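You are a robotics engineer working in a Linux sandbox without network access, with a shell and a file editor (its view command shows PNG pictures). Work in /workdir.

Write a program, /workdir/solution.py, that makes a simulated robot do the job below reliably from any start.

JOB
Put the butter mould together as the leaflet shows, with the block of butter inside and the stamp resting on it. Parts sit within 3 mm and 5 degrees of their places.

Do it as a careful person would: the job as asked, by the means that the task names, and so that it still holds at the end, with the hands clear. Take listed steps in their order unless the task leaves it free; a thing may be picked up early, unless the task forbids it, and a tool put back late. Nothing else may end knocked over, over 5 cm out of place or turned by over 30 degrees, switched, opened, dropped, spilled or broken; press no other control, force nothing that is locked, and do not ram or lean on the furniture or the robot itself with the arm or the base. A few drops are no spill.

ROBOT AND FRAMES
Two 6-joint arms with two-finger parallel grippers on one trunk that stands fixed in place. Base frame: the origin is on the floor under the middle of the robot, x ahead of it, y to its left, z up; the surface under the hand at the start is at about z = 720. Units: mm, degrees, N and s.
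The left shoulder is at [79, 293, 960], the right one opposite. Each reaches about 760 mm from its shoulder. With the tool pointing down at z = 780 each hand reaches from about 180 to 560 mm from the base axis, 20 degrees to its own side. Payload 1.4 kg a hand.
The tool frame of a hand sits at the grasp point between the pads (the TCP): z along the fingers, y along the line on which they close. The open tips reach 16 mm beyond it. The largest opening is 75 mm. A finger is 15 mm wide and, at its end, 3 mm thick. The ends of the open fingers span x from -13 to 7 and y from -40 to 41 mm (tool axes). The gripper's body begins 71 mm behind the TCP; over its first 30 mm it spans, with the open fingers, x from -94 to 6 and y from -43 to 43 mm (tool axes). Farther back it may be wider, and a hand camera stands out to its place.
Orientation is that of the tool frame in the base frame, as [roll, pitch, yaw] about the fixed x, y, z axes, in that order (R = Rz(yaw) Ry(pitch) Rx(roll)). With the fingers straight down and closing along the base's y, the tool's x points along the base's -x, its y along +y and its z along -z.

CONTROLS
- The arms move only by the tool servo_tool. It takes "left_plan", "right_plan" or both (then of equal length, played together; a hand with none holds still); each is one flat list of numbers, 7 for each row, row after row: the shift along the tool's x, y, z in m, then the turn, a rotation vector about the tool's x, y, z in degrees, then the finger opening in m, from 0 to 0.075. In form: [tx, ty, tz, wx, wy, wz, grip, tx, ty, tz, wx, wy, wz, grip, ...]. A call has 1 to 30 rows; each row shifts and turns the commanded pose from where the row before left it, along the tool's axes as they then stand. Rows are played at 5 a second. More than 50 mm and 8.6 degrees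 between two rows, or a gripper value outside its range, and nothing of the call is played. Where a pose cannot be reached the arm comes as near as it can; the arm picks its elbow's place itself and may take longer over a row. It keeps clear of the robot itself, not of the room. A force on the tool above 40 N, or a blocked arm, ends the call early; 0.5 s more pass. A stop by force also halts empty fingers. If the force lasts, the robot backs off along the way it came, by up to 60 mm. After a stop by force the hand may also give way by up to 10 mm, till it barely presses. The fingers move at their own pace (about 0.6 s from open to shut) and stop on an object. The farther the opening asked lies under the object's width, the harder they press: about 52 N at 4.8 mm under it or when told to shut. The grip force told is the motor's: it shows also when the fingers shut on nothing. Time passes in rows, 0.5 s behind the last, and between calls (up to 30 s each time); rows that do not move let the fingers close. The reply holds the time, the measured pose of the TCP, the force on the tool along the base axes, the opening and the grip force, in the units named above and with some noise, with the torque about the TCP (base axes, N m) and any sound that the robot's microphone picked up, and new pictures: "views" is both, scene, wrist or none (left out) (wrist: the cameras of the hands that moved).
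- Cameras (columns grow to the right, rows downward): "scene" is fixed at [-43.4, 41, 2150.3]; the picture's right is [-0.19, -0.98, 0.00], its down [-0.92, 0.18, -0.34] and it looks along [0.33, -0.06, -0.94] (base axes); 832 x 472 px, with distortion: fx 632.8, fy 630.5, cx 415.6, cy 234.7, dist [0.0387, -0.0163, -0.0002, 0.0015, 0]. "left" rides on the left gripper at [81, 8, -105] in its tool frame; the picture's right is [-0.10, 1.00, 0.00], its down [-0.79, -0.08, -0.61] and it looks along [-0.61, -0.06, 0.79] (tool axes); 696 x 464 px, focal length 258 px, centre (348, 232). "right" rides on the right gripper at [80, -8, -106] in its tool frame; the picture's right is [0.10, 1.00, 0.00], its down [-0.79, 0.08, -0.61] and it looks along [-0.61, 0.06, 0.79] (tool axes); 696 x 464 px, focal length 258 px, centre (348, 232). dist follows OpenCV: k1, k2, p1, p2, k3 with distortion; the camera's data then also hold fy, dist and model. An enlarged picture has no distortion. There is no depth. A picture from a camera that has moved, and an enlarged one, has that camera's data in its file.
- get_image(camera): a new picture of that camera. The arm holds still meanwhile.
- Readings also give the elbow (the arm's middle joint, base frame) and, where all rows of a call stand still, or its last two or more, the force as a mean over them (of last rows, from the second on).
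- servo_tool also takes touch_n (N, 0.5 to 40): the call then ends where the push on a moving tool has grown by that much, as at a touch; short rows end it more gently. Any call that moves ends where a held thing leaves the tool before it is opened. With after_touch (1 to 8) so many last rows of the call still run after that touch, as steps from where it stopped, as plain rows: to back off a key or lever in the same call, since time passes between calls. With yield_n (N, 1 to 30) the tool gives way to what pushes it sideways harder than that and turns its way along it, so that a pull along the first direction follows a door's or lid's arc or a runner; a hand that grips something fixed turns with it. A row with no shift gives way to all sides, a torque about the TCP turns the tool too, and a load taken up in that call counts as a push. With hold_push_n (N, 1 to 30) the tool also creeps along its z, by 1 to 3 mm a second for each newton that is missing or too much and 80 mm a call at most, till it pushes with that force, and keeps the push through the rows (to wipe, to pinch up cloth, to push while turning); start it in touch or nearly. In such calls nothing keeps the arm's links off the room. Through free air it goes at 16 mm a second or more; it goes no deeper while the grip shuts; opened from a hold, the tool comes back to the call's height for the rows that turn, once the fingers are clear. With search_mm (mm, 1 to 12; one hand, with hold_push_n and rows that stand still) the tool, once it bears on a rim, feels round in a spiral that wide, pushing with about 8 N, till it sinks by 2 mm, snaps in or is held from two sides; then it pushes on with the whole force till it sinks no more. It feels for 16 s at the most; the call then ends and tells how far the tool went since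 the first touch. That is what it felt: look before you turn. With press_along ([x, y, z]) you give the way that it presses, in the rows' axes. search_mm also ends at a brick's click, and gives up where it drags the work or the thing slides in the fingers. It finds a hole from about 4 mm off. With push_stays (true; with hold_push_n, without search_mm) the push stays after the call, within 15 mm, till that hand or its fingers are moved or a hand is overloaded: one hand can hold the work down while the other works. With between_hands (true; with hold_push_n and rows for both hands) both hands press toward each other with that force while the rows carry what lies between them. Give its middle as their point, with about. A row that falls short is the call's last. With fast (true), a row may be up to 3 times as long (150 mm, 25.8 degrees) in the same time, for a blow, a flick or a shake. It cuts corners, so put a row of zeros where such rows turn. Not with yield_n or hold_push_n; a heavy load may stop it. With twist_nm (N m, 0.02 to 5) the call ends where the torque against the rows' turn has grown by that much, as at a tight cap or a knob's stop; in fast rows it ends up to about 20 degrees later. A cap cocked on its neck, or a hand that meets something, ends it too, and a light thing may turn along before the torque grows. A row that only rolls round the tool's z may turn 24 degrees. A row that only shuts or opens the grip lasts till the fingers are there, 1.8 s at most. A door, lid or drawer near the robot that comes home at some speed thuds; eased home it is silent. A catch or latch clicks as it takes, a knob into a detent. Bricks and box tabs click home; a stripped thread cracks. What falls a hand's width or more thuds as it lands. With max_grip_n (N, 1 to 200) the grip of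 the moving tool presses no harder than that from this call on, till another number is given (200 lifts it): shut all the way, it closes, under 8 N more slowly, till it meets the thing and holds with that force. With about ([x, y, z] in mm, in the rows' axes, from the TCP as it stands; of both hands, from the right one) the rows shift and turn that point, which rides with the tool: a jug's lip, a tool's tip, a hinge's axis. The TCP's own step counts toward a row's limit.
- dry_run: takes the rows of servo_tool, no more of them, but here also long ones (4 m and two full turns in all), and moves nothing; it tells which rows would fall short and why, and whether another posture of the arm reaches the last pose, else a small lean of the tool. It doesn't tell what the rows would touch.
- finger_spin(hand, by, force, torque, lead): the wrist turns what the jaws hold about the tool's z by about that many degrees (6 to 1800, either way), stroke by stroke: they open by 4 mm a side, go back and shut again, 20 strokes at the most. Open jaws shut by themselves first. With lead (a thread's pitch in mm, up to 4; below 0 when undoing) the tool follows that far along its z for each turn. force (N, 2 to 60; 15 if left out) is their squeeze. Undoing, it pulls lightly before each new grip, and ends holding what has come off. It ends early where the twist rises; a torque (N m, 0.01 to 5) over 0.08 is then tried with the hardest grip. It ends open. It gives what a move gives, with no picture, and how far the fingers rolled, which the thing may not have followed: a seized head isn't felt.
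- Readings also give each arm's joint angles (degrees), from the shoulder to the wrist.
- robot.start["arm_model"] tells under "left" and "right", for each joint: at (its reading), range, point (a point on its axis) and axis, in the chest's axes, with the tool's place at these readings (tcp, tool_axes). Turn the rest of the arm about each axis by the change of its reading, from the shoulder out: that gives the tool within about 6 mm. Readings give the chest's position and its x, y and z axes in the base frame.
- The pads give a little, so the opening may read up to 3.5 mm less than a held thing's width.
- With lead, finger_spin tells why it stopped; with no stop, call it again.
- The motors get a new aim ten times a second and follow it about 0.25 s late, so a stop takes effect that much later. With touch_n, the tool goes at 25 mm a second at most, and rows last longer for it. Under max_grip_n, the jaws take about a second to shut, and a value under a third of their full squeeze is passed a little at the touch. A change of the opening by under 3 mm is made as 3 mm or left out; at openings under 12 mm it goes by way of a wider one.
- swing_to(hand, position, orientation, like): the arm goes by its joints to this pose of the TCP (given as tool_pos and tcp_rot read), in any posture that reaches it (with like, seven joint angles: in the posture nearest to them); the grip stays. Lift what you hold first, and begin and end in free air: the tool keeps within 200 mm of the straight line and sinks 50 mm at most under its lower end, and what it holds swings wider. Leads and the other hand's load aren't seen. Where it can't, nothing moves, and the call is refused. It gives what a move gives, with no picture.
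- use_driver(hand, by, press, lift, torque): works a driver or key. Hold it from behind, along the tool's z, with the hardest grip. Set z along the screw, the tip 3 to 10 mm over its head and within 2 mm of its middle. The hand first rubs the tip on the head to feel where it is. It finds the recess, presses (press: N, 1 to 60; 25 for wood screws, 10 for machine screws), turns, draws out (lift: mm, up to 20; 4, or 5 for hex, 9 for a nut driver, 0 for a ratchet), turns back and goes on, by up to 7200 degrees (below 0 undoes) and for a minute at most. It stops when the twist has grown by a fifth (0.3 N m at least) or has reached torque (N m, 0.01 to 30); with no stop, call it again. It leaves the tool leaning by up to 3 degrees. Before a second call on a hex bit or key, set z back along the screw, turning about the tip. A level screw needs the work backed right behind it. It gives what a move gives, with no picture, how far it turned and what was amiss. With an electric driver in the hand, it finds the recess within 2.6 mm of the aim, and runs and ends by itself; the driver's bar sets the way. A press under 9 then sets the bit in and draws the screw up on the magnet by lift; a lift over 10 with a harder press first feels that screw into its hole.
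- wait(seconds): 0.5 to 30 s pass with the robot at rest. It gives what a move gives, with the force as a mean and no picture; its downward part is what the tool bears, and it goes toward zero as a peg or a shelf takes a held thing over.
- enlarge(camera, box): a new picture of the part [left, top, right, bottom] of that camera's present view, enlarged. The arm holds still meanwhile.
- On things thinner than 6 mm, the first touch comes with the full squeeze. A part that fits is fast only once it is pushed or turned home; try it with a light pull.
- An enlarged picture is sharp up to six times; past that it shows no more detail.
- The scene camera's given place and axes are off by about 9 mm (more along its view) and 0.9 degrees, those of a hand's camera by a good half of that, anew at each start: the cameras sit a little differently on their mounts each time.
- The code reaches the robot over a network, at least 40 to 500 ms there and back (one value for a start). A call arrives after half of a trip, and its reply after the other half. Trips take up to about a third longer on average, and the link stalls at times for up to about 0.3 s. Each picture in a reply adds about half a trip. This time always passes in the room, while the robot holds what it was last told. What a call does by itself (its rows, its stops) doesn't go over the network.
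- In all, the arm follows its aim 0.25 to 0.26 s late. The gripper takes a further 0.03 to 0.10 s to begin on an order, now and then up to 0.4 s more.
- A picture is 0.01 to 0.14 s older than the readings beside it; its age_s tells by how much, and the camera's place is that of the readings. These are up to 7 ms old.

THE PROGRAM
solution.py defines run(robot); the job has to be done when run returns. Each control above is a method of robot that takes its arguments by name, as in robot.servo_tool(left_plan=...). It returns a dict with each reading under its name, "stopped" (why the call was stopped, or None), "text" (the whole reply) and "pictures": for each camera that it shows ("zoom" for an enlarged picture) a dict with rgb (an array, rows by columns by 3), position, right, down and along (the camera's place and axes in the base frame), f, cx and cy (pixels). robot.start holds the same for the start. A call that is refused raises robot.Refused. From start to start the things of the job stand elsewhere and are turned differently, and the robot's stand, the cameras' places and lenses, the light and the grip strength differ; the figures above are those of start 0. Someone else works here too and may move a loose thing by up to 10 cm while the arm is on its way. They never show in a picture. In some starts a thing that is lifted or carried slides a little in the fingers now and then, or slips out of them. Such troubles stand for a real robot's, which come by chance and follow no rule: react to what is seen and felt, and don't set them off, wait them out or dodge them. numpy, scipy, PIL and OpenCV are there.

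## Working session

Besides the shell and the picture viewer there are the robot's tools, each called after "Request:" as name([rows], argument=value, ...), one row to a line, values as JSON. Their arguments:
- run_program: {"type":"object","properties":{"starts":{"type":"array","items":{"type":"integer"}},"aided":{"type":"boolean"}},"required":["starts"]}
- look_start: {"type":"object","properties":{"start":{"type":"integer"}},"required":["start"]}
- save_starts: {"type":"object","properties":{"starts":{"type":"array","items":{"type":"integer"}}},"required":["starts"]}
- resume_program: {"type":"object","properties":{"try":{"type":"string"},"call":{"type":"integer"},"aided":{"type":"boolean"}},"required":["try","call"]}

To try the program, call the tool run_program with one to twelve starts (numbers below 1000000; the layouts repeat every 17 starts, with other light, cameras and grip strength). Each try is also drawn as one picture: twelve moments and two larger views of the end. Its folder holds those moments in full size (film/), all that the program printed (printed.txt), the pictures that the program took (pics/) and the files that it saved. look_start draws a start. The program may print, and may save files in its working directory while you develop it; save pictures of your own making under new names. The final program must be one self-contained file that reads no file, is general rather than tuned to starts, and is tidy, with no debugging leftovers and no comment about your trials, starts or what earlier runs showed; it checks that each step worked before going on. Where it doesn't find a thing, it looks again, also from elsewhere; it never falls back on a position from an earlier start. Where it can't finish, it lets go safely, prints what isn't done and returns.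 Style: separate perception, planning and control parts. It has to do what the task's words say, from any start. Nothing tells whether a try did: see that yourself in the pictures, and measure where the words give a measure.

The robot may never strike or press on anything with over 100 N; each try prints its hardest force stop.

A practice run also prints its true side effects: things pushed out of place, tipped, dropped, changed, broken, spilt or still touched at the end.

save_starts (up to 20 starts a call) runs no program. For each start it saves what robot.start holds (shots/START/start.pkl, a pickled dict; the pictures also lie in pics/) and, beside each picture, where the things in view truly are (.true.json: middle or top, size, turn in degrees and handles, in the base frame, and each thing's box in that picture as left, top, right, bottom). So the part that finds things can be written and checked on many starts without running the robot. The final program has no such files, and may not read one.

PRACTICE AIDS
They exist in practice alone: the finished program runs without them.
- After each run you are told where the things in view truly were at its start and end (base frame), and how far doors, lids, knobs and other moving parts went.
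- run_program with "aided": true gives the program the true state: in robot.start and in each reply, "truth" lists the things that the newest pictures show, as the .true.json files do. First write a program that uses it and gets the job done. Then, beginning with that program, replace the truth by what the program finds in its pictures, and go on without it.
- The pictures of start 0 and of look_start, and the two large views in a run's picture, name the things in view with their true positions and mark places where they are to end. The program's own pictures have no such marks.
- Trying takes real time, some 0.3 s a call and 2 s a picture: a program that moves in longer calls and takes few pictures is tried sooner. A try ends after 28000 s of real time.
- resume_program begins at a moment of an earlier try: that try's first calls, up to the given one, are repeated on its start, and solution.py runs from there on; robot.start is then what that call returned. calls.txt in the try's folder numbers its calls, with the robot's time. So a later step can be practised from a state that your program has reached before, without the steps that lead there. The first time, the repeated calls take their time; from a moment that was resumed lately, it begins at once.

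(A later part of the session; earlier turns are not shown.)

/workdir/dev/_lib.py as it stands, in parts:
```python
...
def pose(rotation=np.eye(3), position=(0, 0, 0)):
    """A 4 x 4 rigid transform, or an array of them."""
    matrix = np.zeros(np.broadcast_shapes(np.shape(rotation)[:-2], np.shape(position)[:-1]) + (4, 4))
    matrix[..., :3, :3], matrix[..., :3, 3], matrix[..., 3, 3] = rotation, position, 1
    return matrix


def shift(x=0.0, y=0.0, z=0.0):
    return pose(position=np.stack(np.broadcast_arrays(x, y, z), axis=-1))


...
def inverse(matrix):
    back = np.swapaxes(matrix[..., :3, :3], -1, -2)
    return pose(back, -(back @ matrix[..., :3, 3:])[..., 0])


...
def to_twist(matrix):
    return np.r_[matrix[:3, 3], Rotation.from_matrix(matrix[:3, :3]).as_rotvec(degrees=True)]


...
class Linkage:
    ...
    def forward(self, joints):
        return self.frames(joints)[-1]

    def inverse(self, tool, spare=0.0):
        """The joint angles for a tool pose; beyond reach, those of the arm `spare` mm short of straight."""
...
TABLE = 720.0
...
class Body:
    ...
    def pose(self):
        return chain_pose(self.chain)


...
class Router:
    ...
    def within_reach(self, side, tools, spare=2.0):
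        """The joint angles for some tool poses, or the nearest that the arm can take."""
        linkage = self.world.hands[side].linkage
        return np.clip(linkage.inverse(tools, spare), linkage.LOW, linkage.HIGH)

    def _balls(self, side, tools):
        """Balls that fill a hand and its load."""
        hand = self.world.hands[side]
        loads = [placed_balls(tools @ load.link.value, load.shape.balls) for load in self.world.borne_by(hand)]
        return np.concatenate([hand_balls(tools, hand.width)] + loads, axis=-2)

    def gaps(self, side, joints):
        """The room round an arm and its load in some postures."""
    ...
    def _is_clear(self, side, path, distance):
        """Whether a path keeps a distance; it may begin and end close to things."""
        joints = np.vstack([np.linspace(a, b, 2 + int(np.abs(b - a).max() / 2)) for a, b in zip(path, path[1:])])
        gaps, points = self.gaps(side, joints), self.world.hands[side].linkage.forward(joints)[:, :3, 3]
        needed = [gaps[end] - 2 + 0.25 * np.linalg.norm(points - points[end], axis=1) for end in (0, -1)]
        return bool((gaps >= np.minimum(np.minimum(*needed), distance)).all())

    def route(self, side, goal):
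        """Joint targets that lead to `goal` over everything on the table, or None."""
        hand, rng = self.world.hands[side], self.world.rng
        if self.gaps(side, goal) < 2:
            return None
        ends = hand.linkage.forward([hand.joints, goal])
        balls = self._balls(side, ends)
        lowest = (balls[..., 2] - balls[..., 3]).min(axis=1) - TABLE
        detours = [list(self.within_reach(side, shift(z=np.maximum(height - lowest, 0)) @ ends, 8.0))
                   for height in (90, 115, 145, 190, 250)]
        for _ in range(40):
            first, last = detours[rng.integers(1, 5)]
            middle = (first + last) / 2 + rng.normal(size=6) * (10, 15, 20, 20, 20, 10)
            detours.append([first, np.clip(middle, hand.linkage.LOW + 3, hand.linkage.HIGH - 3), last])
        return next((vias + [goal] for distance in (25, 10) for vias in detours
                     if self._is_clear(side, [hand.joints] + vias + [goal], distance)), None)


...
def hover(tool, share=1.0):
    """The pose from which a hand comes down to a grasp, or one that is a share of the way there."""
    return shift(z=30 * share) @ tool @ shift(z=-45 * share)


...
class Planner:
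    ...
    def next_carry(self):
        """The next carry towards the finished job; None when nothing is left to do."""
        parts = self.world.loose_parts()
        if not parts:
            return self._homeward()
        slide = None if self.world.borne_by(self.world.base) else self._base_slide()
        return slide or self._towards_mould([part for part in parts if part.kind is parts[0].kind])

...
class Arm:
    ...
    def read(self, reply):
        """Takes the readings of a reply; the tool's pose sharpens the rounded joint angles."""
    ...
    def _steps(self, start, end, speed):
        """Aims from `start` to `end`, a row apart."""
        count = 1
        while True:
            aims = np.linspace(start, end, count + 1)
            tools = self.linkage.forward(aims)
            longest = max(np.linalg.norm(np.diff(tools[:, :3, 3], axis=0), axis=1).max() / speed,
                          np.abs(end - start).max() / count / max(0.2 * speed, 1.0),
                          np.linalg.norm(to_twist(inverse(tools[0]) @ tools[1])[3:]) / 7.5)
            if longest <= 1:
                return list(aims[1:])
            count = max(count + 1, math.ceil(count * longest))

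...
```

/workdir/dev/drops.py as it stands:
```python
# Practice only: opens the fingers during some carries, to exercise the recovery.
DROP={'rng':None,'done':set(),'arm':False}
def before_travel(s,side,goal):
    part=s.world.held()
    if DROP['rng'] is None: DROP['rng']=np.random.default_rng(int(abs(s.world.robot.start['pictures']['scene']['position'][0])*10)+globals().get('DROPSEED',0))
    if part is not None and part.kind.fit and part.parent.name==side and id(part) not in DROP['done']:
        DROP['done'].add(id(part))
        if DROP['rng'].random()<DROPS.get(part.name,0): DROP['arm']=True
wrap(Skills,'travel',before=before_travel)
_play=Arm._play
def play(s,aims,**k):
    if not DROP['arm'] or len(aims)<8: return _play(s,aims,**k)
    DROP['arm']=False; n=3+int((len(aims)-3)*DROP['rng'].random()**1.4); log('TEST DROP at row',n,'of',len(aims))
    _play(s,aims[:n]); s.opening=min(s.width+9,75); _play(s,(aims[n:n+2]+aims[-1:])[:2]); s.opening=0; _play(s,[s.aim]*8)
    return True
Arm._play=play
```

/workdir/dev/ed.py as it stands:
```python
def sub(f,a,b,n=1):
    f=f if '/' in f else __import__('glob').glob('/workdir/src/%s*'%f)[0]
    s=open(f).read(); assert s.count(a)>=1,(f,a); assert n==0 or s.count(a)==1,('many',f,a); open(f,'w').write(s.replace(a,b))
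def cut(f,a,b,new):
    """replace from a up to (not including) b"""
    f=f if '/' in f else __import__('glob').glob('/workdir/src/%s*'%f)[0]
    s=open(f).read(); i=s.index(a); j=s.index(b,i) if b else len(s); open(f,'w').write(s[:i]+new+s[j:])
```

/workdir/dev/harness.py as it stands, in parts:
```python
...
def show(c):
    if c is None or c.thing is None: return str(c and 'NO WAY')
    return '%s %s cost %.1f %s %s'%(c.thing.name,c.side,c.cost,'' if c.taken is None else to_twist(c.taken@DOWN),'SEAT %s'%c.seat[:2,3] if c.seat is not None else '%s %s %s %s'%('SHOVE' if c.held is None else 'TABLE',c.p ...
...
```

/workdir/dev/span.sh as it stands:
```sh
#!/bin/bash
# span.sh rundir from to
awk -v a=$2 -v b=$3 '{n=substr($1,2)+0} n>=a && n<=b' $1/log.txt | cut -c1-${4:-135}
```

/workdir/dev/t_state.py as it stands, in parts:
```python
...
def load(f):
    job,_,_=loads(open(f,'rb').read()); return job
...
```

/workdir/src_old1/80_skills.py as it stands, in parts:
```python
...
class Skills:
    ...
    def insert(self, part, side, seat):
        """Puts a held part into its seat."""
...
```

```bash
cd /workdir && cat src/10_geometry.py src/22_linkage.py; cat dev/t_state.py
```

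```text
# ----------------------------------------------------------------------------
# Geometry
# ----------------------------------------------------------------------------

def pose(rotation=np.eye(3), position=(0, 0, 0)):
    """A 4 x 4 rigid transform, or an array of them."""
    matrix = np.zeros(np.broadcast_shapes(np.shape(rotation)[:-2], np.shape(position)[:-1]) + (4, 4))
    matrix[..., :3, :3], matrix[..., :3, 3], matrix[..., 3, 3] = rotation, position, 1
    return matrix


def shift(x=0.0, y=0.0, z=0.0):
    return pose(position=np.stack(np.broadcast_arrays(x, y, z), axis=-1))


def turn(axis, degrees):
    """A turn about the x, y or z axis."""
    i, j = {"x": (1, 2), "y": (2, 0), "z": (0, 1)}[axis]
    cos, sin = np.cos(np.radians(degrees)), np.sin(np.radians(degrees))
    matrix = np.broadcast_to(np.eye(4), np.shape(degrees) + (4, 4)).copy()
    matrix[..., i, i], matrix[..., i, j], matrix[..., j, i], matrix[..., j, j] = cos, -sin, sin, cos
    return matrix


def inverse(matrix):
    back = np.swapaxes(matrix[..., :3, :3], -1, -2)
    return pose(back, -(back @ matrix[..., :3, 3:])[..., 0])


def apply(matrix, points):
    origin = matrix[..., :3, 3] if matrix.ndim == 2 else matrix[..., None, :3, 3]
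    return np.asarray(points, float) @ np.swapaxes(matrix[..., :3, :3], -1, -2) + origin


def from_twist(twist):
    """The transform of a shift (mm) and a rotation vector (degrees)."""
    return pose(cv2.Rodrigues(np.radians(np.asarray(twist[3:], float)))[0], twist[:3])


def to_twist(matrix):
    return np.r_[matrix[:3, 3], Rotation.from_matrix(matrix[:3, :3]).as_rotvec(degrees=True)]


def adjoint(matrix):
    """Carries small twists from the frame `matrix` to the frame it is given in."""
    x, y, z = np.radians(matrix[:3, 3])
    result = np.zeros((6, 6))
    result[:3, :3] = result[3:, 3:] = matrix[:3, :3]
    result[:3, 3:] = np.array([[0, -z, y], [z, 0, -x], [-y, x, 0]]) @ matrix[:3, :3]
    return result


def between(start, end, fraction):
    return start @ from_twist(to_twist(inverse(start) @ end) * fraction)


def offset(place, home):
    """How far (mm) and by how many degrees one place lies off another."""
    twist = to_twist(inverse(home) @ place)
    return np.array([np.linalg.norm(twist[:3]), np.linalg.norm(twist[3:])])


def heading(matrix):
    return math.degrees(math.atan2(matrix[1, 0], matrix[0, 0]))


def tilt(matrix):
    return math.degrees(math.acos(np.clip(matrix[2, 2], -1, 1)))


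def box(x, y, z):
    """A box from its three (low, high) ranges; a single number is a centred width."""
    return np.array([(-r / 2, r / 2) if np.isscalar(r) else sorted(r) for r in (x, y, z)], float).T


def box_corners(boxes):
    picks = np.array(list(itertools.product((0, 1), repeat=3)))
    return np.asarray(boxes)[..., picks, [0, 1, 2]]


def box_distance(boxes, points):
    """The distance of each point from the nearest box (negative inside)."""
    beyond = np.maximum(boxes[:, 0] - points[:, None], points[:, None] - boxes[:, 1])
    outside = np.linalg.norm(np.maximum(beyond, 0), axis=2)
    return (outside + np.minimum(beyond.max(axis=2), 0)).min(axis=1)


def fill_with_balls(boxes):
    """Balls (x, y, z, radius) that fill some boxes."""
    balls = []
    for low, high in boxes:
        radius = (high - low).min() / 2
        spans = [np.linspace(a + radius, b - radius, 1 + math.ceil((b - a - 2 * radius) / max(1.5 * radius, 14)))
                 for a, b in zip(low, high)]
        balls += [centre + (radius,) for centre in itertools.product(*spans)]
    return np.array(balls)


def first_hits(boxes, eye, points):
    """What share of each sight line from `eye` to `points` lies in front of all boxes."""
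    step = points - eye
    step[np.abs(step) < 1e-9] = 1e-9
    ends = (boxes - eye)[None] / step[:, None, None]
    enter, leave = ends.min(axis=2).max(axis=2), ends.max(axis=2).min(axis=2)
    return np.where((enter < leave) & (leave > 0), enter, 1.0).min(axis=1, initial=1.0)
class Linkage:
    """The kinematics of one arm. Joint angles run from the shoulder out; all methods take arrays."""

    UPPER_ARM, FOREARM, WRIST, SHOULDER_OFFSET, STRAIGHT_ELBOW = 264.0, 252.25, 74.0, 20.0, 13.76
    TOOL = shift(44.0, 0.0, 166.27)
    LOW = np.array([-148, -88, 22, -88, 2, -118.0])
    HIGH = np.array([173, 118, 175, 88, 178, 118.0])
    STIFFNESS = np.array([80, 80, 80, 10, 10, 10.0])     # N m a radian

    def __init__(self, side):
        self.sign = 1 if side == "right" else -1
        self.root = np.array([60, -300 * self.sign, 960.0])

    def frames(self, joints):
        """Frames at the shoulder, the elbow, the forearm's end, the wrist and the tool; z runs along each link."""
        q = np.moveaxis(np.asarray(joints, float), -1, 0)
        shoulder = shift(*self.root) @ turn("z", self.sign * q[0]) @ shift(self.SHOULDER_OFFSET) @ turn("y", q[1])
        elbow = shoulder @ shift(z=self.UPPER_ARM) @ turn("y", q[2] - self.STRAIGHT_ELBOW)
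        knuckle = elbow @ shift(z=self.FOREARM) @ turn("y", q[3] + self.STRAIGHT_ELBOW)
        wrist = knuckle @ shift(z=self.WRIST) @ turn("x", self.sign * (q[4] - 90))
        return shoulder, elbow, knuckle, wrist, wrist @ turn("z", self.sign * q[5]) @ self.TOOL

    def forward(self, joints):
        return self.frames(joints)[-1]

    def inverse(self, tool, spare=0.0):
        """The joint angles for a tool pose; beyond reach, those of the arm `spare` mm short of straight."""
        wrist = tool @ inverse(self.TOOL)
        x, y, z = np.moveaxis(wrist[..., :3, 3] - self.root, -1, 0)
        azimuth = np.degrees(np.arctan2(y, x))
        local = turn("z", -azimuth) @ wrist
        pitch = np.arctan2(local[..., 0, 2], local[..., 2, 2]) % (2 * math.pi)
        sideways = -np.degrees(np.arcsin(np.clip(local[..., 1, 2], -1, 1)))
        roll = np.degrees(np.arctan2(local[..., 1, 0], local[..., 1, 1]))
        out, up = np.hypot(x, y) - self.SHOULDER_OFFSET - self.WRIST * np.sin(pitch), z - self.WRIST * np.cos(pitch)
        a, b = self.UPPER_ARM, self.FOREARM
        span = np.minimum(np.hypot(out, up), a + b - spare)
        bend = np.arccos(np.clip((span ** 2 - a * a - b * b) / (2 * a * b), -1, 1))
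        lean = np.degrees(np.arctan2(out, up) - np.arctan2(b * np.sin(bend), a + b * np.cos(bend)))
        elbow = np.degrees(bend) + self.STRAIGHT_ELBOW
        return np.stack([self.sign * azimuth, lean, elbow, np.degrees(pitch) - lean - elbow,
                         90 + self.sign * sideways, self.sign * roll], axis=-1)

    def margin(self, joints):
        """How many degrees the tightest joint is from the end of its range."""
        return np.minimum(joints - self.LOW, self.HIGH - joints).min(axis=-1)

    def jacobian(self, joints):
        """The tool's twist, in its own frame, for one degree of each joint."""
        steps = inverse(self.forward(joints)) @ self.forward(joints + 1e-3 * np.eye(6))
        return np.vstack([steps[:, :3, 3].T, np.degrees(steps[:, (2, 0, 1), (1, 2, 0)]).T]) / 1e-3

    def give(self, joints, point, force):
        """How far the joints must be sent on for a point of the tool to push with a force (robot's frame)."""
        levers = self.forward(joints)[:3, :3] @ (adjoint(shift(*-point)) @ self.jacobian(joints))[:3]
        return np.degrees(np.degrees(1e-3 * levers).T @ force / self.STIFFNESS)
"""python3 t_state.py state.pkl ... : plan from saved states"""
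from offline import *
import _lib,os,tempfile
os.chdir(tempfile.mkdtemp()); exec(open('/workdir/dev/harness.py').read(),_lib.__dict__); from _lib import loads,show
class Refused(Exception): pass
sys.modules["__main__"].Refused=Refused
def load(f):
    job,_,_=loads(open(f,'rb').read()); return job
if __name__=='__main__':
  for f in sys.argv[1:]:
    job=load('/workdir/'+f); t=time.time(); w=job.world
    for p in w.loose_parts()[:2]: print(p.name,p.pose[:3,3],p.pose[2,:3].round(2))
    c=job.planner.next_carry(); print(f,show(c),'SHOVE' if c and c.held is None else '','%.0fs'%(time.time()-t))
```

```bash
cd /workdir && cat dev/offline.py; ls runs/037_start41/state_* runs/037_start45/state_* runs/037_start47/state_* | tr '\n' ' '; cat > dev/t_way.py <<'EOF'
from t_state import *
for f in sys.argv[1:]:
    job=load('/workdir/'+f); w=job.world; c=job.planner.next_carry(); print(f,show(c)); r=job.skills.router
    tool=hover(c.thing.pose@c.taken,1); goal=r.within_reach(c.side,tool); h=w.hands[c.side]
    print(' now',h.joints,h.pose[:3,3],'gap',r.gaps(c.side,h.joints)); print(' goal',goal,tool[:3,3],tool[:3,2],'gap',r.gaps(c.side,goal))
    h.width=min(c.width+c.thing.kind.play,75)
    for k in range(3):
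        t=time.time(); p=r.route(c.side,goal); print('  route',None if p is None else np.array(p),'%.1fs'%(time.time()-t))
EOF
cd dev && python3 t_way.py runs/037_start41/state_085.pkl
```

```text
"""A fake robot that replays the survey pictures."""
import sys,pickle,glob,time; sys.path.insert(0,'/workdir'); sys.path.insert(0,'/workdir/dev')
import numpy as np, cv2
src='\n\n'.join(open(f).read() for f in sorted(glob.glob('/workdir/src/*.py')))
open('/workdir/dev/_lib.py','w').write(src)
from _lib import *
from layouts import LAYOUTS
np.set_printoptions(precision=1,suppress=True,linewidth=200)
class Fake:
    def __init__(s,n):
        s.d=pickle.load(open(glob.glob(f'/workdir/runs/01[23]_start{n}/survey.pkl')[0],'rb')); s.start=s.d['start']; s.zooms=0
    def get_image(s,camera): return s.d[camera]
    def enlarge(s,camera,box):
        s.zooms+=1
        p=dict(s.d[camera]['pictures'][camera]); rgb=np.ascontiguousarray(p['rgb']); l,t,r,b=box; H,W=rgb.shape[:2]
        if np.any(p.get('dist',0)):
            K=np.array([[p['f'],0,p['cx']-.5],[0,p.get('fy',p['f']),p['cy']-.5],[0,0,1]]); rgb=cv2.undistort(rgb,K,np.array(p['dist'],float))
        k=min(W/(r-l),H/(b-t),1.5); im=cv2.resize(rgb[t:b,l:r],None,fx=k,fy=k,interpolation=cv2.INTER_CUBIC)
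        p.update(rgb=im,fy=p.get('fy',p['f'])*k,f=p['f']*k,cx=(p['cx']-l)*k,cy=(p['cy']-t)*k,dist=0)
        return {'pictures':{'zoom':p}}
NAMES={'base':'butter mould base','side board':'grooved side board','end board':'dark end board','hoop':'mould hoop','butter':'block of cold butter','stamp':'butter stamp','slab':'butter slab','long rack':'long board rack','short rack':'short board rack'}
def error(thing,truth):
    c=apply(thing.pose,thing.shape.corners.mean(0)); T=[t for t in truth if t['name']==NAMES.get(thing.name)]
    if not T: return None
    t=min(T,key=lambda t:np.linalg.norm(c[:2]-t['centre'][:2])); dy=90 if thing.kind is END_BOARD else 0
    return np.linalg.norm(c[:2]-t['centre'][:2]),(heading(thing.pose)-t['yaw']-dy+90)%180-90
def overlay(world,view,things,scale=1):
    im=np.clip(view.image,0,255).astype(np.uint8)[...,::-1].copy()
    if things:
        S=EdgeSamples(world.belief,view,things,world.occluders(view.camera))
        for u in S.pixel: cv2.circle(im,tuple(np.int32(u*16)),8,(255,255,0),-1,cv2.LINE_AA,4)
    return im
def parked(n):
    R=Fake(n); arms={s:Arm(R,s) for s in ('left','right')}; w=World(R,arms)
    cal=[w.calibrate(w.cameras[s]) for s in arms]
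    for s,a in arms.items():
        mount=inverse(a.linkage.forward(a.joints))@camera_pose(R.start['pictures'][s])
        a.joints=a.linkage.inverse(camera_pose(R.d[s]['pictures'][s])@inverse(mount)); w.follow_arm(a,False)
    return R,arms,w,cal
runs/037_start41/state_000.pkl runs/037_start41/state_034.pkl runs/037_start41/state_037.pkl runs/037_start41/state_054.pkl runs/037_start41/state_085.pkl runs/037_start41/state_086.pkl runs/037_start41/state_089.pkl runs/037_start41/state_091.pkl runs/037_start45/state_000.pkl runs/037_start45/state_034.pkl runs/037_start45/state_108.pkl runs/037_start45/state_129.pkl runs/037_start45/state_173.pkl runs/037_start45/state_194.pkl runs/037_start45/state_200.pkl runs/037_start45/state_236.pkl runs/037_start45/state_263.pkl runs/037_start45/state_306.pkl runs/037_start45/state_364.pkl runs/037_start45/state_379.pkl runs/037_start45/state_436.pkl runs/037_start45/state_473.pkl runs/037_start45/state_488.pkl runs/037_start45/state_537.pkl runs/037_start45/state_553.pkl runs/037_start45/state_554.pkl runs/037_start45/state_577.pkl runs/037_start45/state_622.pkl runs/037_start47/state_000.pkl runs/037_start47/state_039.pkl runs/037_start47/state_055.pkl runs/037_start47/state_070.pkl runs/037_start47/state_094.pkl runs/037_start47/state_105.pkl runs/037_start47/state_129.pkl runs/037_start47/state_130.pkl runs/037_start47/state_175.pkl runs/037_start47/state_178.pkl runs/037_start47/state_198.pkl runs/037_start47/state_214.pkl runs/037_start47/state_216.pkl runs/037_start47/state_217.pkl runs/037_start47/state_218.pkl runs/037_start47/state_219.pkl runs/037_start47/state_226.pkl runs/037_start47/state_269.pkl runs/037_start47/state_285.pkl runs/037_start47/state_360.pkl runs/037_start47/state_382.pkl runs/037_start47/state_430.pkl runs/037_start47/state_471.pkl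 runs/037_start47/state_515.pkl runs/037_start47/state_532.pkl runs/037_start47/state_591.pkl runs/037_start47/state_654.pkl runs/037_start47/state_764.pkl runs/037_start41/state_085.pkl side board left cost 1.6 [-41.6   0.   58.7   0.  -30.    0. ] SEAT [ 0.  33.5]
 now [ 24.9  14.5 150.6 -38.4 126.4  22.9] [420.1 226.6 831.5] gap 8.141849052957246
 goal [-25.2  44.9  92.7  66.9  33.3  61.3] [437.1 300.3 894.1] [ 0.1 -0.9 -0.5] gap 39.58874507628256
  route None 1.4s
  route None 1.5s
  route None 1.5s
```

```bash
cd /workdir && sh dev/span.sh runs/037_start45 545 556; sed -n '550,557p' runs/037_start45/calls.txt | cut -c1-200
```

```text
[547 1002s]    look 249 r St=0.80 St(-3,-6,1)
[551 1007s]    look 250 r St=0.82 St(-2,-6,3)
[551 1007s]  taken, width 28.6 N 58.8 in hand [ 0.6 -0.1 -0.7 -0.  -0.3  0.2]
[551 1007s]  > deliver
[551 1007s] TEST DROP at row 7 of 28
[552 1009s] STOP servo_tool stopped in row 5 (right hand): the held thing left the tool; the commanded pose is now the measured one []
[553 1009s]  > rise
[553 1009s]  > rise
[554 1014s] MISHAP the stamp left the fingers in rise
[554 1014s]  > rise
[554 1014s]  > rise
550 1007.2 s servo_tool
551 1007.2 s enlarge
552 1008.9 s servo_tool
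553 1013.8 s servo_tool
554 1018.4 s servo_tool
555 1019.2 s swing_to
556 1019.3 s get_image
557 1019.6 s get_image
```

```bash
cd /workdir && cat dev/ed.py && python3 - <<'EOF'
import sys; sys.path.insert(0,'dev')
from ed import *
sub('70','''            tools = self.linkage.forward(aims)
            longest = max(np.linalg.norm(np.diff(tools[:, :3, 3], axis=0), axis=1).max() / speed,
                          np.abs(end - start).max() / count / max(0.2 * speed, 1.0),
                          np.linalg.norm(to_twist(inverse(tools[0]) @ tools[1])[3:]) / 7.5)
''','''            tools = self.linkage.forward(aims)
            longest = max((np.array(list(map(offset, tools, tools[1:]))) / (speed, 7.5)).max(),
                          np.abs(end - start).max() / count / max(0.2 * speed, 1.0))
''')
s=open('dev/drops.py').read()
s=s.replace("    _play(s,aims[:n]); s.opening=min(s.width+9,75); _play(s,(aims[n:n+2]+aims[-1:])[:2]);","    if not _play(s,aims[:n]): return False\n    s.opening=min(s.width+9,75); _play(s,(aims[n:n+2]+aims[-1:])[:2]);")
open('dev/drops.py','w').write(s)
EOF
cat > dev/t_way2.py <<'EOF'
from t_state import *
for f in sys.argv[1:]:
    job=load('/workdir/'+f); w=job.world; c=job.planner.next_carry(); print(f,show(c)); r=job.skills.router
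    for side in w.hands:
        h=w.hands[side]; print(side,h.pose[:3,3],h.pose[:3,2],h.width)
        J=r.within_reach(side,shift(z=np.arange(0,200,20))@h.pose,8.0); print('  up',r.gaps(side,J))
        J=r.within_reach(side,h.pose@shift(z=-np.arange(0,100,10)),8.0); print('  back',r.gaps(side,J))
EOF
cd dev; grep -h -B3 "no free way" ../runs/037_start4[57]/log.txt | cut -c1-150;  python3 t_way2.py runs/037_start41/state_085.pkl runs/037_start47/state_129.pkl
```

```text
def sub(f,a,b,n=1):
    f=f if '/' in f else __import__('glob').glob('/workdir/src/%s*'%f)[0]
    s=open(f).read(); assert s.count(a)>=1,(f,a); assert n==0 or s.count(a)==1,('many',f,a); open(f,'w').write(s.replace(a,b))
def cut(f,a,b,new):
    """replace from a up to (not including) b"""
    f=f if '/' in f else __import__('glob').glob('/workdir/src/%s*'%f)[0]
    s=open(f).read(); i=s.index(a); j=s.index(b,i) if b else len(s); open(f,'w').write(s[:i]+new+s[j:])
[236 478s]    look 112 l S=0.91 S(0,-4,0)
[236 478s]      grooves l 2 22.0 +4.2
[236 478s] === PLAN side board right cost 2.1 [-19.2  -0.   61.7 -31.3   0.  177.3] TABLE [ 552.2 -180. ] [263. 128.] z
[236 478s] MISHAP the left arm has no free way in travel
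--
[129 367s]    look 82 r S=0.93 S(-3,1,0)
[129 367s]      grooves r 2 30.0 +3.5
[129 367s] === PLAN side board right cost 0.8 [19.2  0.  61.7  0.  20.   0. ] SEAT [ -0.  -33.5]
[130 370s] MISHAP the right arm has no free way in travel
runs/037_start41/state_085.pkl side board left cost 1.6 [-41.6   0.   58.7   0.  -30.    0. ] SEAT [ 0.  33.5]
left [420.1 226.6 831.5] [ 0.8  0.3 -0.5] 75.0
  up [ 8.1  8.2  8.2  9.9 21.7 40.1 59.5 60.  60.  60. ]
  back [ 8.1 14.7 22.7 31.2 39.7 48.4 55.  46.6 38.3 29.9]
right [ 306.1 -408.2  991.7] [ 0.3  0.3 -0.9] 75.0
  up [60. 60. 60. 60. 60. 60. 60. 60. 60. 60.]
  back [60. 60. 60. 60. 60. 60. 60. 60. 60. 60.]
runs/037_start47/state_129.pkl side board right cost 0.8 [19.2  0.  61.7  0.  20.   0. ] SEAT [ -0.  -33.5]
left [293.2 403.3 993.4] [ 0.2 -0.4 -0.9] 75.0
  up [60. 60. 60. 60. 60. 60. 60. 60. 60. 60.]
  back [60. 60. 60. 60. 60. 60. 60. 60. 60. 60.]
right [489.1   2.7 851.1] [-0.3  0.7 -0.6] 75.0
  up [ 0.7  0.8  5.1 18.3 36.4 54.1 60.  60.  60.  60. ]
  back [ 0.7  9.6 16.2 24.1 31.3 38.4 45.4 52.8 60.  60. ]
```

```bash
cd /workdir && python3 - <<'EOF'
import sys; sys.path.insert(0,'dev')
from ed import *
cut('60','''    def route(self, side, goal):''',None,'''    def _arches(self, side, ends):
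        """Pairs of postures over two poses of the tool, from low to high."""
        balls = self._balls(side, ends)
        lowest = (balls[..., 2] - balls[..., 3]).min(axis=1) - TABLE
        return [list(self.within_reach(side, shift(z=np.maximum(height - lowest, 0)) @ ends, 8.0))
                for height in (90, 115, 145, 190, 250)]

    def route(self, side, goal):
        """Joint targets that lead to `goal` over everything on the table, or None. The hand may have to back off first."""
        hand, rng = self.world.hands[side], self.world.rng
        if self.gaps(side, goal) < 2:
            return None
        ends = hand.linkage.forward([hand.joints, goal])
        backed = ends @ shift(z=(-40, 0))
        detours = self._arches(side, ends) + [[self.within_reach(side, backed[0])] + vias for vias in self._arches(side, backed)]
        for pick in rng.integers(1, len(detours), 40):
            *first, last = detours[pick]
            middle = (first[-1] + last) / 2 + rng.normal(size=6) * (10, 15, 20, 20, 20, 10)
            detours.append(first + [np.clip(middle, hand.linkage.LOW + 3, hand.linkage.HIGH - 3), last])
        return next((vias + [goal] for distance in (25, 10) for vias in detours
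                     if self._is_clear(side, [hand.joints] + vias + [goal], distance)), None)
''')
EOF
cd dev; python3 t_way.py runs/037_start41/state_085.pkl runs/037_start47/state_129.pkl; cd ..; sh dev/span.sh runs/037_start48 255 330 150
```

```text
runs/037_start41/state_085.pkl side board left cost 1.6 [-41.6   0.   58.7   0.  -30.    0. ] SEAT [ 0.  33.5]
 now [ 24.9  14.5 150.6 -38.4 126.4  22.9] [420.1 226.6 831.5] gap 8.141849052957246
 goal [-25.2  44.9  92.7  66.9  33.3  61.3] [437.1 300.3 894.1] [ 0.1 -0.9 -0.5] gap 39.58874507628256
  route [[ 30.5   4.4 154.5 -29.4 130.9  27.4]
 [ 30.5 -14.7 141.9   2.3 130.9  27.4]
 [-25.2  37.6  87.6  79.3  33.3  61.3]
 [-25.2  44.9  92.7  66.9  33.3  61.3]] 0.1s
  route [[ 30.5   4.4 154.5 -29.4 130.9  27.4]
 [ 30.5 -14.7 141.9   2.3 130.9  27.4]
 [-25.2  37.6  87.6  79.3  33.3  61.3]
 [-25.2  44.9  92.7  66.9  33.3  61.3]] 0.1s
  route [[ 30.5   4.4 154.5 -29.4 130.9  27.4]
 [ 30.5 -14.7 141.9   2.3 130.9  27.4]
 [-25.2  37.6  87.6  79.3  33.3  61.3]
 [-25.2  44.9  92.7  66.9  33.3  61.3]] 0.1s
runs/037_start47/state_129.pkl side board right cost 0.8 [19.2  0.  61.7  0.  20.   0. ] SEAT [ -0.  -33.5]
 now [17.8 75.6 35.7 75.8 38.4 80.9] [489.1   2.7 851.1] gap 0.6843223241823122
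 goal [ 46.1  23.  138.5 -50.1 110.3   7.7] [415.   -6.2 864.6] [ 0.9  0.4 -0.3] gap 36.549968729966736
  route [[ 14.3  78.8  23.9  88.   39.   75.5]
 [ 14.3  59.7  34.   88.   39.   75.5]
 [ 46.1  -1.1 120.5  -8.  110.3   7.7]
 [ 46.1  23.  138.5 -50.1 110.3   7.7]] 0.2s
  route [[ 14.3  78.8  23.9  88.   39.   75.5]
 [ 14.3  59.7  34.   88.   39.   75.5]
 [ 46.1  -1.1 120.5  -8.  110.3   7.7]
 [ 46.1  23.  138.5 -50.1 110.3   7.7]] 0.2s
  route [[ 14.3  78.8  23.9  88.   39.   75.5]
 [ 14.3  59.7  34.   88.   39.   75.5]
 [ 46.1  -1.1 120.5  -8.  110.3   7.7]
 [ 46.1  23.  138.5 -50.1 110.3   7.7]] 0.2s
[255 626s]    look 210 r S=0.92 S(2,-3,0)
[255 626s]      grooves r 2 8.6 +8.0
[266 646s]    look 211 r S=0.92 S(2,-4,0)
[266 646s]      grooves r 2 16.7 +6.3
[270 652s]    look 212 r S=0.95 S(2,-4,2)
[270 652s]  taken, width 69.4 N 60.1 in hand [-1.   1.3  0.8  0.2  0.8 -0.1]
[270 652s]  > deliver
[272 659s]    look 213 r S=0.93 St=0.97 S(2,-3,-3) St(2,-1,0)
[273 664s]  > let_go
[277 669s]    look 214 r S=0.90 S(4,-3,-0)
[277 669s]      grooves r 2 23.0 +3.0
[277 669s] === PLAN base right cost 13.0 [-33.   0.  31.   0.   0.   0.] TABLE [ 513.1 -130.2] [68.9 30.7] z
[280 695s]    look 215 r B=0.79 B(15,28,0)
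[282 698s]    look 216 r B=0.83 B(15,29,-0)
[289 712s]    look 217 r B=0.85 B(15,29,-0)
[291 715s]  taken, width 53.8 N 60.7 in hand [0.7 0.  0.4 0.  0.1 0. ]
[291 715s]  > deliver
[292 721s]  > let_go
[296 727s]    look 218 r B=0.69 B(-1,32,0)
[296 727s] === PLAN side board right cost 0.9 [-0.8  0.  61.7  0.  20.   0. ] SEAT [ -0.  -33.5]
[300 739s]    look 219 r S=0.88 S(4,-4,-0)
[300 739s]      grooves r 2 26.0 +9.9
[302 741s]    look 220 r S=0.93 S(4,-4,-0)
[302 741s]      grooves r 2 35.9 +2.8
[305 747s]    look 221 r S=0.94 S(4,-4,-0)
[305 747s]      grooves r 2 38.7 +5.5
[309 752s]    look 222 r S=0.90 S(3,-4,1)
[309 752s]  taken, width 11.3 N 60.3 in hand [-1.1 -0.3 -0.3 -0.1  0.5  0.1]
[309 752s]  > deliver
[311 758s]    look 223 l B=0.70 S=0.93 B(-0,33,-0) S<5,-36,-0>
[312 758s]    look 224 r B=0.84 S=0.89 B(-0,33,-0) S<4,-34,1>
[312 758s]   REL [ 8.3  1.1 32.7  0.  -1.  -0.6] base [ 513.6 -108.3] 95.4
[312 758s]  > _land
[323 782s]    look 225 l B=0.70 S=0.93 B(-0,33,-0) S<5,-36,-0>
[324 782s]    look 226 r B=0.79 S=0.84 B(-0,33,-0) S<4,-34,1>
[324 782s]   REL [-5.5  3.  26.3 11.1  4.  -0.4] base [ 513.7 -108.2] 95.3
```

```bash
cd /workdir && sh dev/span.sh runs/037_start48 0 280 130 | grep -E "B=|find base|===|MISHAP|TEST|survey" | cut -c1-150
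```

```text
[8 9s]    look 1 s B=0.88 B(13,-17,-0)
[8 9s]  find base True [588.1 -79.5 720. ] 54 tilt 0 (13,-17,-0)
[11 9s]    look 5 s B=0.77 LR=0.78 S=0.91 S=0.89 SR=0.89 E=0.96 E=0.89 H=0.93 B(16,-17,0) H(16,-19,-0)
[11 9s]    look 6 l B=0.85 LR=0.65 S=0.97 S=0.95 SR=0.86 E=0.79 E=0.71 H=0.69 B(11,-2,-0) H(14,-4,0)
[11 9s]    look 7 r B=0.92 LR=0.83 S=0.86 S=0.85 SR=0.91 E=0.99 E=0.95 H=0.97 B(4,-4,-0) H(4,-6,0)
[19 9s]  survey 21 lost []
[19 9s] === PLAN base right cost 18.7 [-64.    0.   30.4   0.  -10.    0. ] TABLE [508.6 -61. ] [68.1 13.5] z
[22 50s]    look 22 r B=0.92 B(3,-3,-0)
[24 52s]    look 23 r B=0.16 B(54,19,-0)
[25 52s]    look 24 r B=0.70 B(28,30,-0)
[32 67s]    look 25 r B=0.74 B(28,31,-0)
[38 78s]    look 26 r B=0.76 B(28,31,-0)
[45 90s]    look 27 r B=0.74 B(20,33,0)
[45 90s] === PLAN side board left cost 3.9 [-19.6   0.   61.7   0.   30.    0. ] SEAT [ 0.  33.5]
[58 114s] TEST DROP at row 15 of 45
[61 122s] MISHAP the side board left the fingers in travel
[66 128s]    look 32 s B=0.67 LR=0.75 S=0.91 SR=0.88 E=0.98 E=0.95 H=0.90 Lf=0.99 Bu=0.93 St=0.89 Sl=0.83 B(19,33,-0) Sl(4,-1,-0)
[66 128s]    look 33 l B=0.77 LR=0.81 S=0.95 SR=0.87 E=0.76 E=0.84 H=0.72 Lf=0.74 Bu=0.91 St=0.94 Sl=0.78 B(18,33,0) Sl(4,-1,-0)
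[66 128s]    look 34 r B=0.66 LR=0.78 S=0.83 SR=0.92 E=0.98 E=0.96 H=0.97 Lf=0.98 Bu=1.00 St=0.97 Sl=0.72 B(18,33,-0) Sl(4,-1,-0)
[69 128s]  survey 49 lost []
[69 128s] === PLAN side board right cost 5.1 [ 42.7  -0.   55.4  90.   -0.  155.9] SEAT [ -0.  -33.5]
[83 178s] MISHAP the side board left the fingers in travel
[91 190s]    look 54 s B=0.67 LR=0.74 S=0.88 SR=0.89 E=0.98 E=0.96 H=0.91 Lf=0.99 Bu=0.91 St=0.94 Sl=0.82 B(18,32,-0) Sl(4,-1,-0)
[91 190s]    look 55 l B=0.78 LR=0.78 S=0.81 SR=0.84 E=0.78 E=0.84 H=0.71 Lf=0.73 Bu=0.97 St=0.94 Sl=0.77 B(18,32,-0) Sl(4,-1,-0)
[91 190s]    look 56 r B=0.66 LR=0.78 S=0.87 SR=0.91 E=0.97 E=0.96 H=0.96 Lf=0.86 Bu=1.00 St=0.93 Sl=0.70 B(18,32,-0) Sl(3,-2,-0)
[94 190s]  survey 71 lost ['side board']
[98 202s]    look 72 s B=0.67 LR=0.71 S=0.89 SR=0.90 E=0.98 E=0.95 H=0.91 Lf=0.99 Bu=0.93 St=- Sl=0.82 B(18,32,-0) Sl(3,-1,-0)
[98 202s]    look 73 l B=0.81 LR=0.79 S=0.80 SR=0.79 E=0.75 E=0.79 H=0.93 Lf=0.91 Bu=0.99 St=0.94 Sl=0.85 B(18,32,-0) Sl(3,-1,-0)
[98 202s]    look 74 r B=0.67 LR=0.80 S=0.86 SR=0.92 E=0.97 E=0.98 H=0.96 Lf=0.86 Bu=1.00 St=0.95 Sl=0.71 B(18,32,-0) Sl(3,-1,-0)
[98 202s]  survey 77 lost ['side board']
[103 215s]    look 78 s B=0.67 LR=0.74 S=0.87 SR=0.89 E=0.98 E=0.95 H=0.86 Lf=0.99 Bu=0.92 St=0.77 Sl=0.93 B(18,32,-0) Sl(3,-1,-0)
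[103 215s]    look 79 l B=0.76 LR=0.79 S=0.83 SR=0.86 E=0.78 E=0.82 H=0.73 Lf=0.77 Bu=0.96 St=0.94 Sl=0.78 B(18,32,-0) Sl(3,-1,-0)
[103 215s]    look 80 r B=0.68 LR=0.78 S=0.79 SR=0.87 E=0.97 E=0.98 H=0.97 Lf=- Bu=1.00 St=0.93 Sl=0.75 B(18,32,-0) Sl(3,-1,-0)
[103 215s]  survey 83 lost ['side board']
[108 229s]    look 84 s B=0.70 LR=0.66 S=- SR=0.78 E=1.00 E=- H=0.90 Lf=0.99 Bu=0.91 St=1.00 Sl=0.81 B(18,32,-0) Sl(3,-1,-0)
[108 229s]    look 85 l B=0.62 LR=0.68 S=0.90 SR=0.85 E=0.90 E=0.80 H=- Lf=0.96 Bu=0.98 St=- Sl=0.54 B(18,32,-0) Sl(3,-1,-0)
[108 229s]    look 86 r B=0.68 LR=0.76 S=0.85 SR=0.92 E=0.97 E=0.97 H=0.97 Lf=0.86 Bu=1.00 St=0.96 Sl=0.72 B(18,32,-0) Sl(4,-1,-0)
[111 229s]  survey 101 lost []
[111 229s] === PLAN side board left cost 23.5 [-79.7  -0.1  91.  -72.8  17.7  35.8] SHOVE [611.8 150.7] [35.8  0. ] y
[127 291s]    look 105 s B=0.68 LR=0.54 S=0.83 SR=0.89 E=0.98 E=0.95 H=0.90 Lf=0.99 Bu=0.91 St=1.00 Sl=0.81 B(18,32,-0) Sl(4,-1,-0
[127 291s]    look 106 l B=0.75 LR=0.70 S=0.81 SR=0.87 E=0.78 E=0.82 H=0.72 Lf=0.75 Bu=0.97 St=0.96 Sl=0.78 B(18,32,-0) Sl(4,-1,-0
[127 291s]    look 107 r B=0.66 LR=0.69 S=0.85 SR=0.91 E=0.97 E=0.97 H=0.95 Lf=0.85 Bu=1.00 St=0.96 Sl=0.71 B(18,32,-0) Sl(4,-1,-0
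[127 291s]  survey 110 lost ['side board']
[131 301s]    look 111 s B=0.68 LR=0.57 S=0.83 SR=0.90 E=0.98 E=0.96 H=0.91 Lf=0.99 Bu=0.92 St=1.00 Sl=0.80 B(18,32,-0) Sl(4,-1,-0
[131 301s]    look 112 l B=0.83 LR=0.77 S=0.74 SR=0.83 E=0.80 E=0.85 H=0.88 Lf=0.85 Bu=0.99 St=0.87 Sl=0.83 B(18,32,-0) Sl(3,-1,-0
[131 301s]    look 113 r B=0.67 LR=0.79 S=0.82 SR=0.91 E=0.97 E=0.95 H=0.95 Lf=0.87 Bu=0.99 St=0.96 Sl=0.71 B(18,32,-0) Sl(3,-1,-0
[134 301s]  survey 128 lost []
[134 301s] === PLAN side board left cost 22.3 [-95.    7.7  70.8 -70.1   0.   38.4] SHOVE [598.3 131.4] [40.  0.] y
[168 399s]    look 133 s B=0.67 LR=0.76 S=0.81 SR=0.89 E=0.98 E=0.96 H=0.91 Lf=0.99 Bu=0.90 St=1.00 Sl=0.81 B(18,32,-0) Sl(3,-1,-0
[168 399s]    look 134 l B=0.78 LR=0.83 S=0.80 SR=0.88 E=0.76 E=0.84 H=0.73 Lf=0.76 Bu=0.98 St=0.94 Sl=0.78 B(18,32,-0) Sl(4,-1,-0
[168 399s]    look 135 r B=0.67 LR=0.80 S=0.85 SR=0.91 E=0.97 E=0.98 H=0.95 Lf=0.87 Bu=1.00 St=0.97 Sl=0.70 B(18,32,-0) Sl(3,-1,-0
[171 399s]  survey 150 lost []
[171 399s] === PLAN side board right cost 29.2 [54.5 11.6 35.  45.5 97.5 97.5] TABLE [ 472.6 -396.7] [560.9 179.6] x
[191 461s] === PLAN side board right cost 10.0 [  1.6  11.5  35.  -86.   31.3 -31.3] TABLE [ 382.8 -152.2] [258.8  23.7] x
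[213 518s] MISHAP the side board is not where it was in deliver
[218 526s]    look 165 s B=0.61 LR=0.84 S=0.97 SR=0.89 E=0.98 E=0.96 H=0.91 Lf=0.99 Bu=0.91 St=- Sl=0.81 B(17,32,-0) Sl(3,-1,-0)
[218 526s]    look 166 l B=0.74 LR=0.92 S=0.95 SR=0.84 E=0.76 E=0.87 H=0.71 Lf=1.00 Bu=0.99 St=0.94 Sl=0.71 B(17,32,-0) Sl(3,-1,-0
[218 526s]    look 167 r B=0.63 LR=0.90 S=0.94 SR=0.93 E=0.99 E=1.00 H=0.97 Lf=0.96 Bu=1.00 St=0.95 Sl=0.72 B(17,32,-0) Sl(3,-1,-0
[221 526s]  survey 182 lost []
[221 526s] === PLAN side board right cost 19.0 [-53.6   8.7  35.  -87.8 -23.5  23.5] TABLE [ 530.8 -434.1] [339.1 172. ] x
[243 584s] MISHAP the side board is not where it was in deliver
[247 591s]    look 191 s B=0.68 LR=0.84 S=0.96 SR=0.89 E=0.98 E=0.96 H=0.90 Lf=0.99 Bu=0.92 St=0.78 Sl=0.81 B(18,33,-0) Sl(3,-1,-0
[247 591s]    look 192 l B=0.79 LR=0.90 S=0.93 SR=0.82 E=0.81 E=0.88 H=0.74 Lf=0.76 Bu=0.97 St=0.65 Sl=0.78 B(18,33,-0) Sl(3,-1,-0
[247 591s]    look 193 r B=0.67 LR=0.92 S=0.93 SR=0.91 E=0.99 E=0.97 H=0.97 Lf=0.99 Bu=1.00 St=0.74 Sl=0.74 B(17,31,-0) Sl(3,-1,-0
[250 591s]  survey 208 lost []
[250 591s] === PLAN side board right cost 6.4 [ 48.4 -16.7  35.   87.8  23.5  23.5] TABLE [ 416.5 -512.2] [111.  106.6] x
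[277 669s] === PLAN base right cost 13.0 [-33.   0.  31.   0.   0.   0.] TABLE [ 513.1 -130.2] [68.9 30.7] z
[280 695s]    look 215 r B=0.79 B(15,28,0)
```

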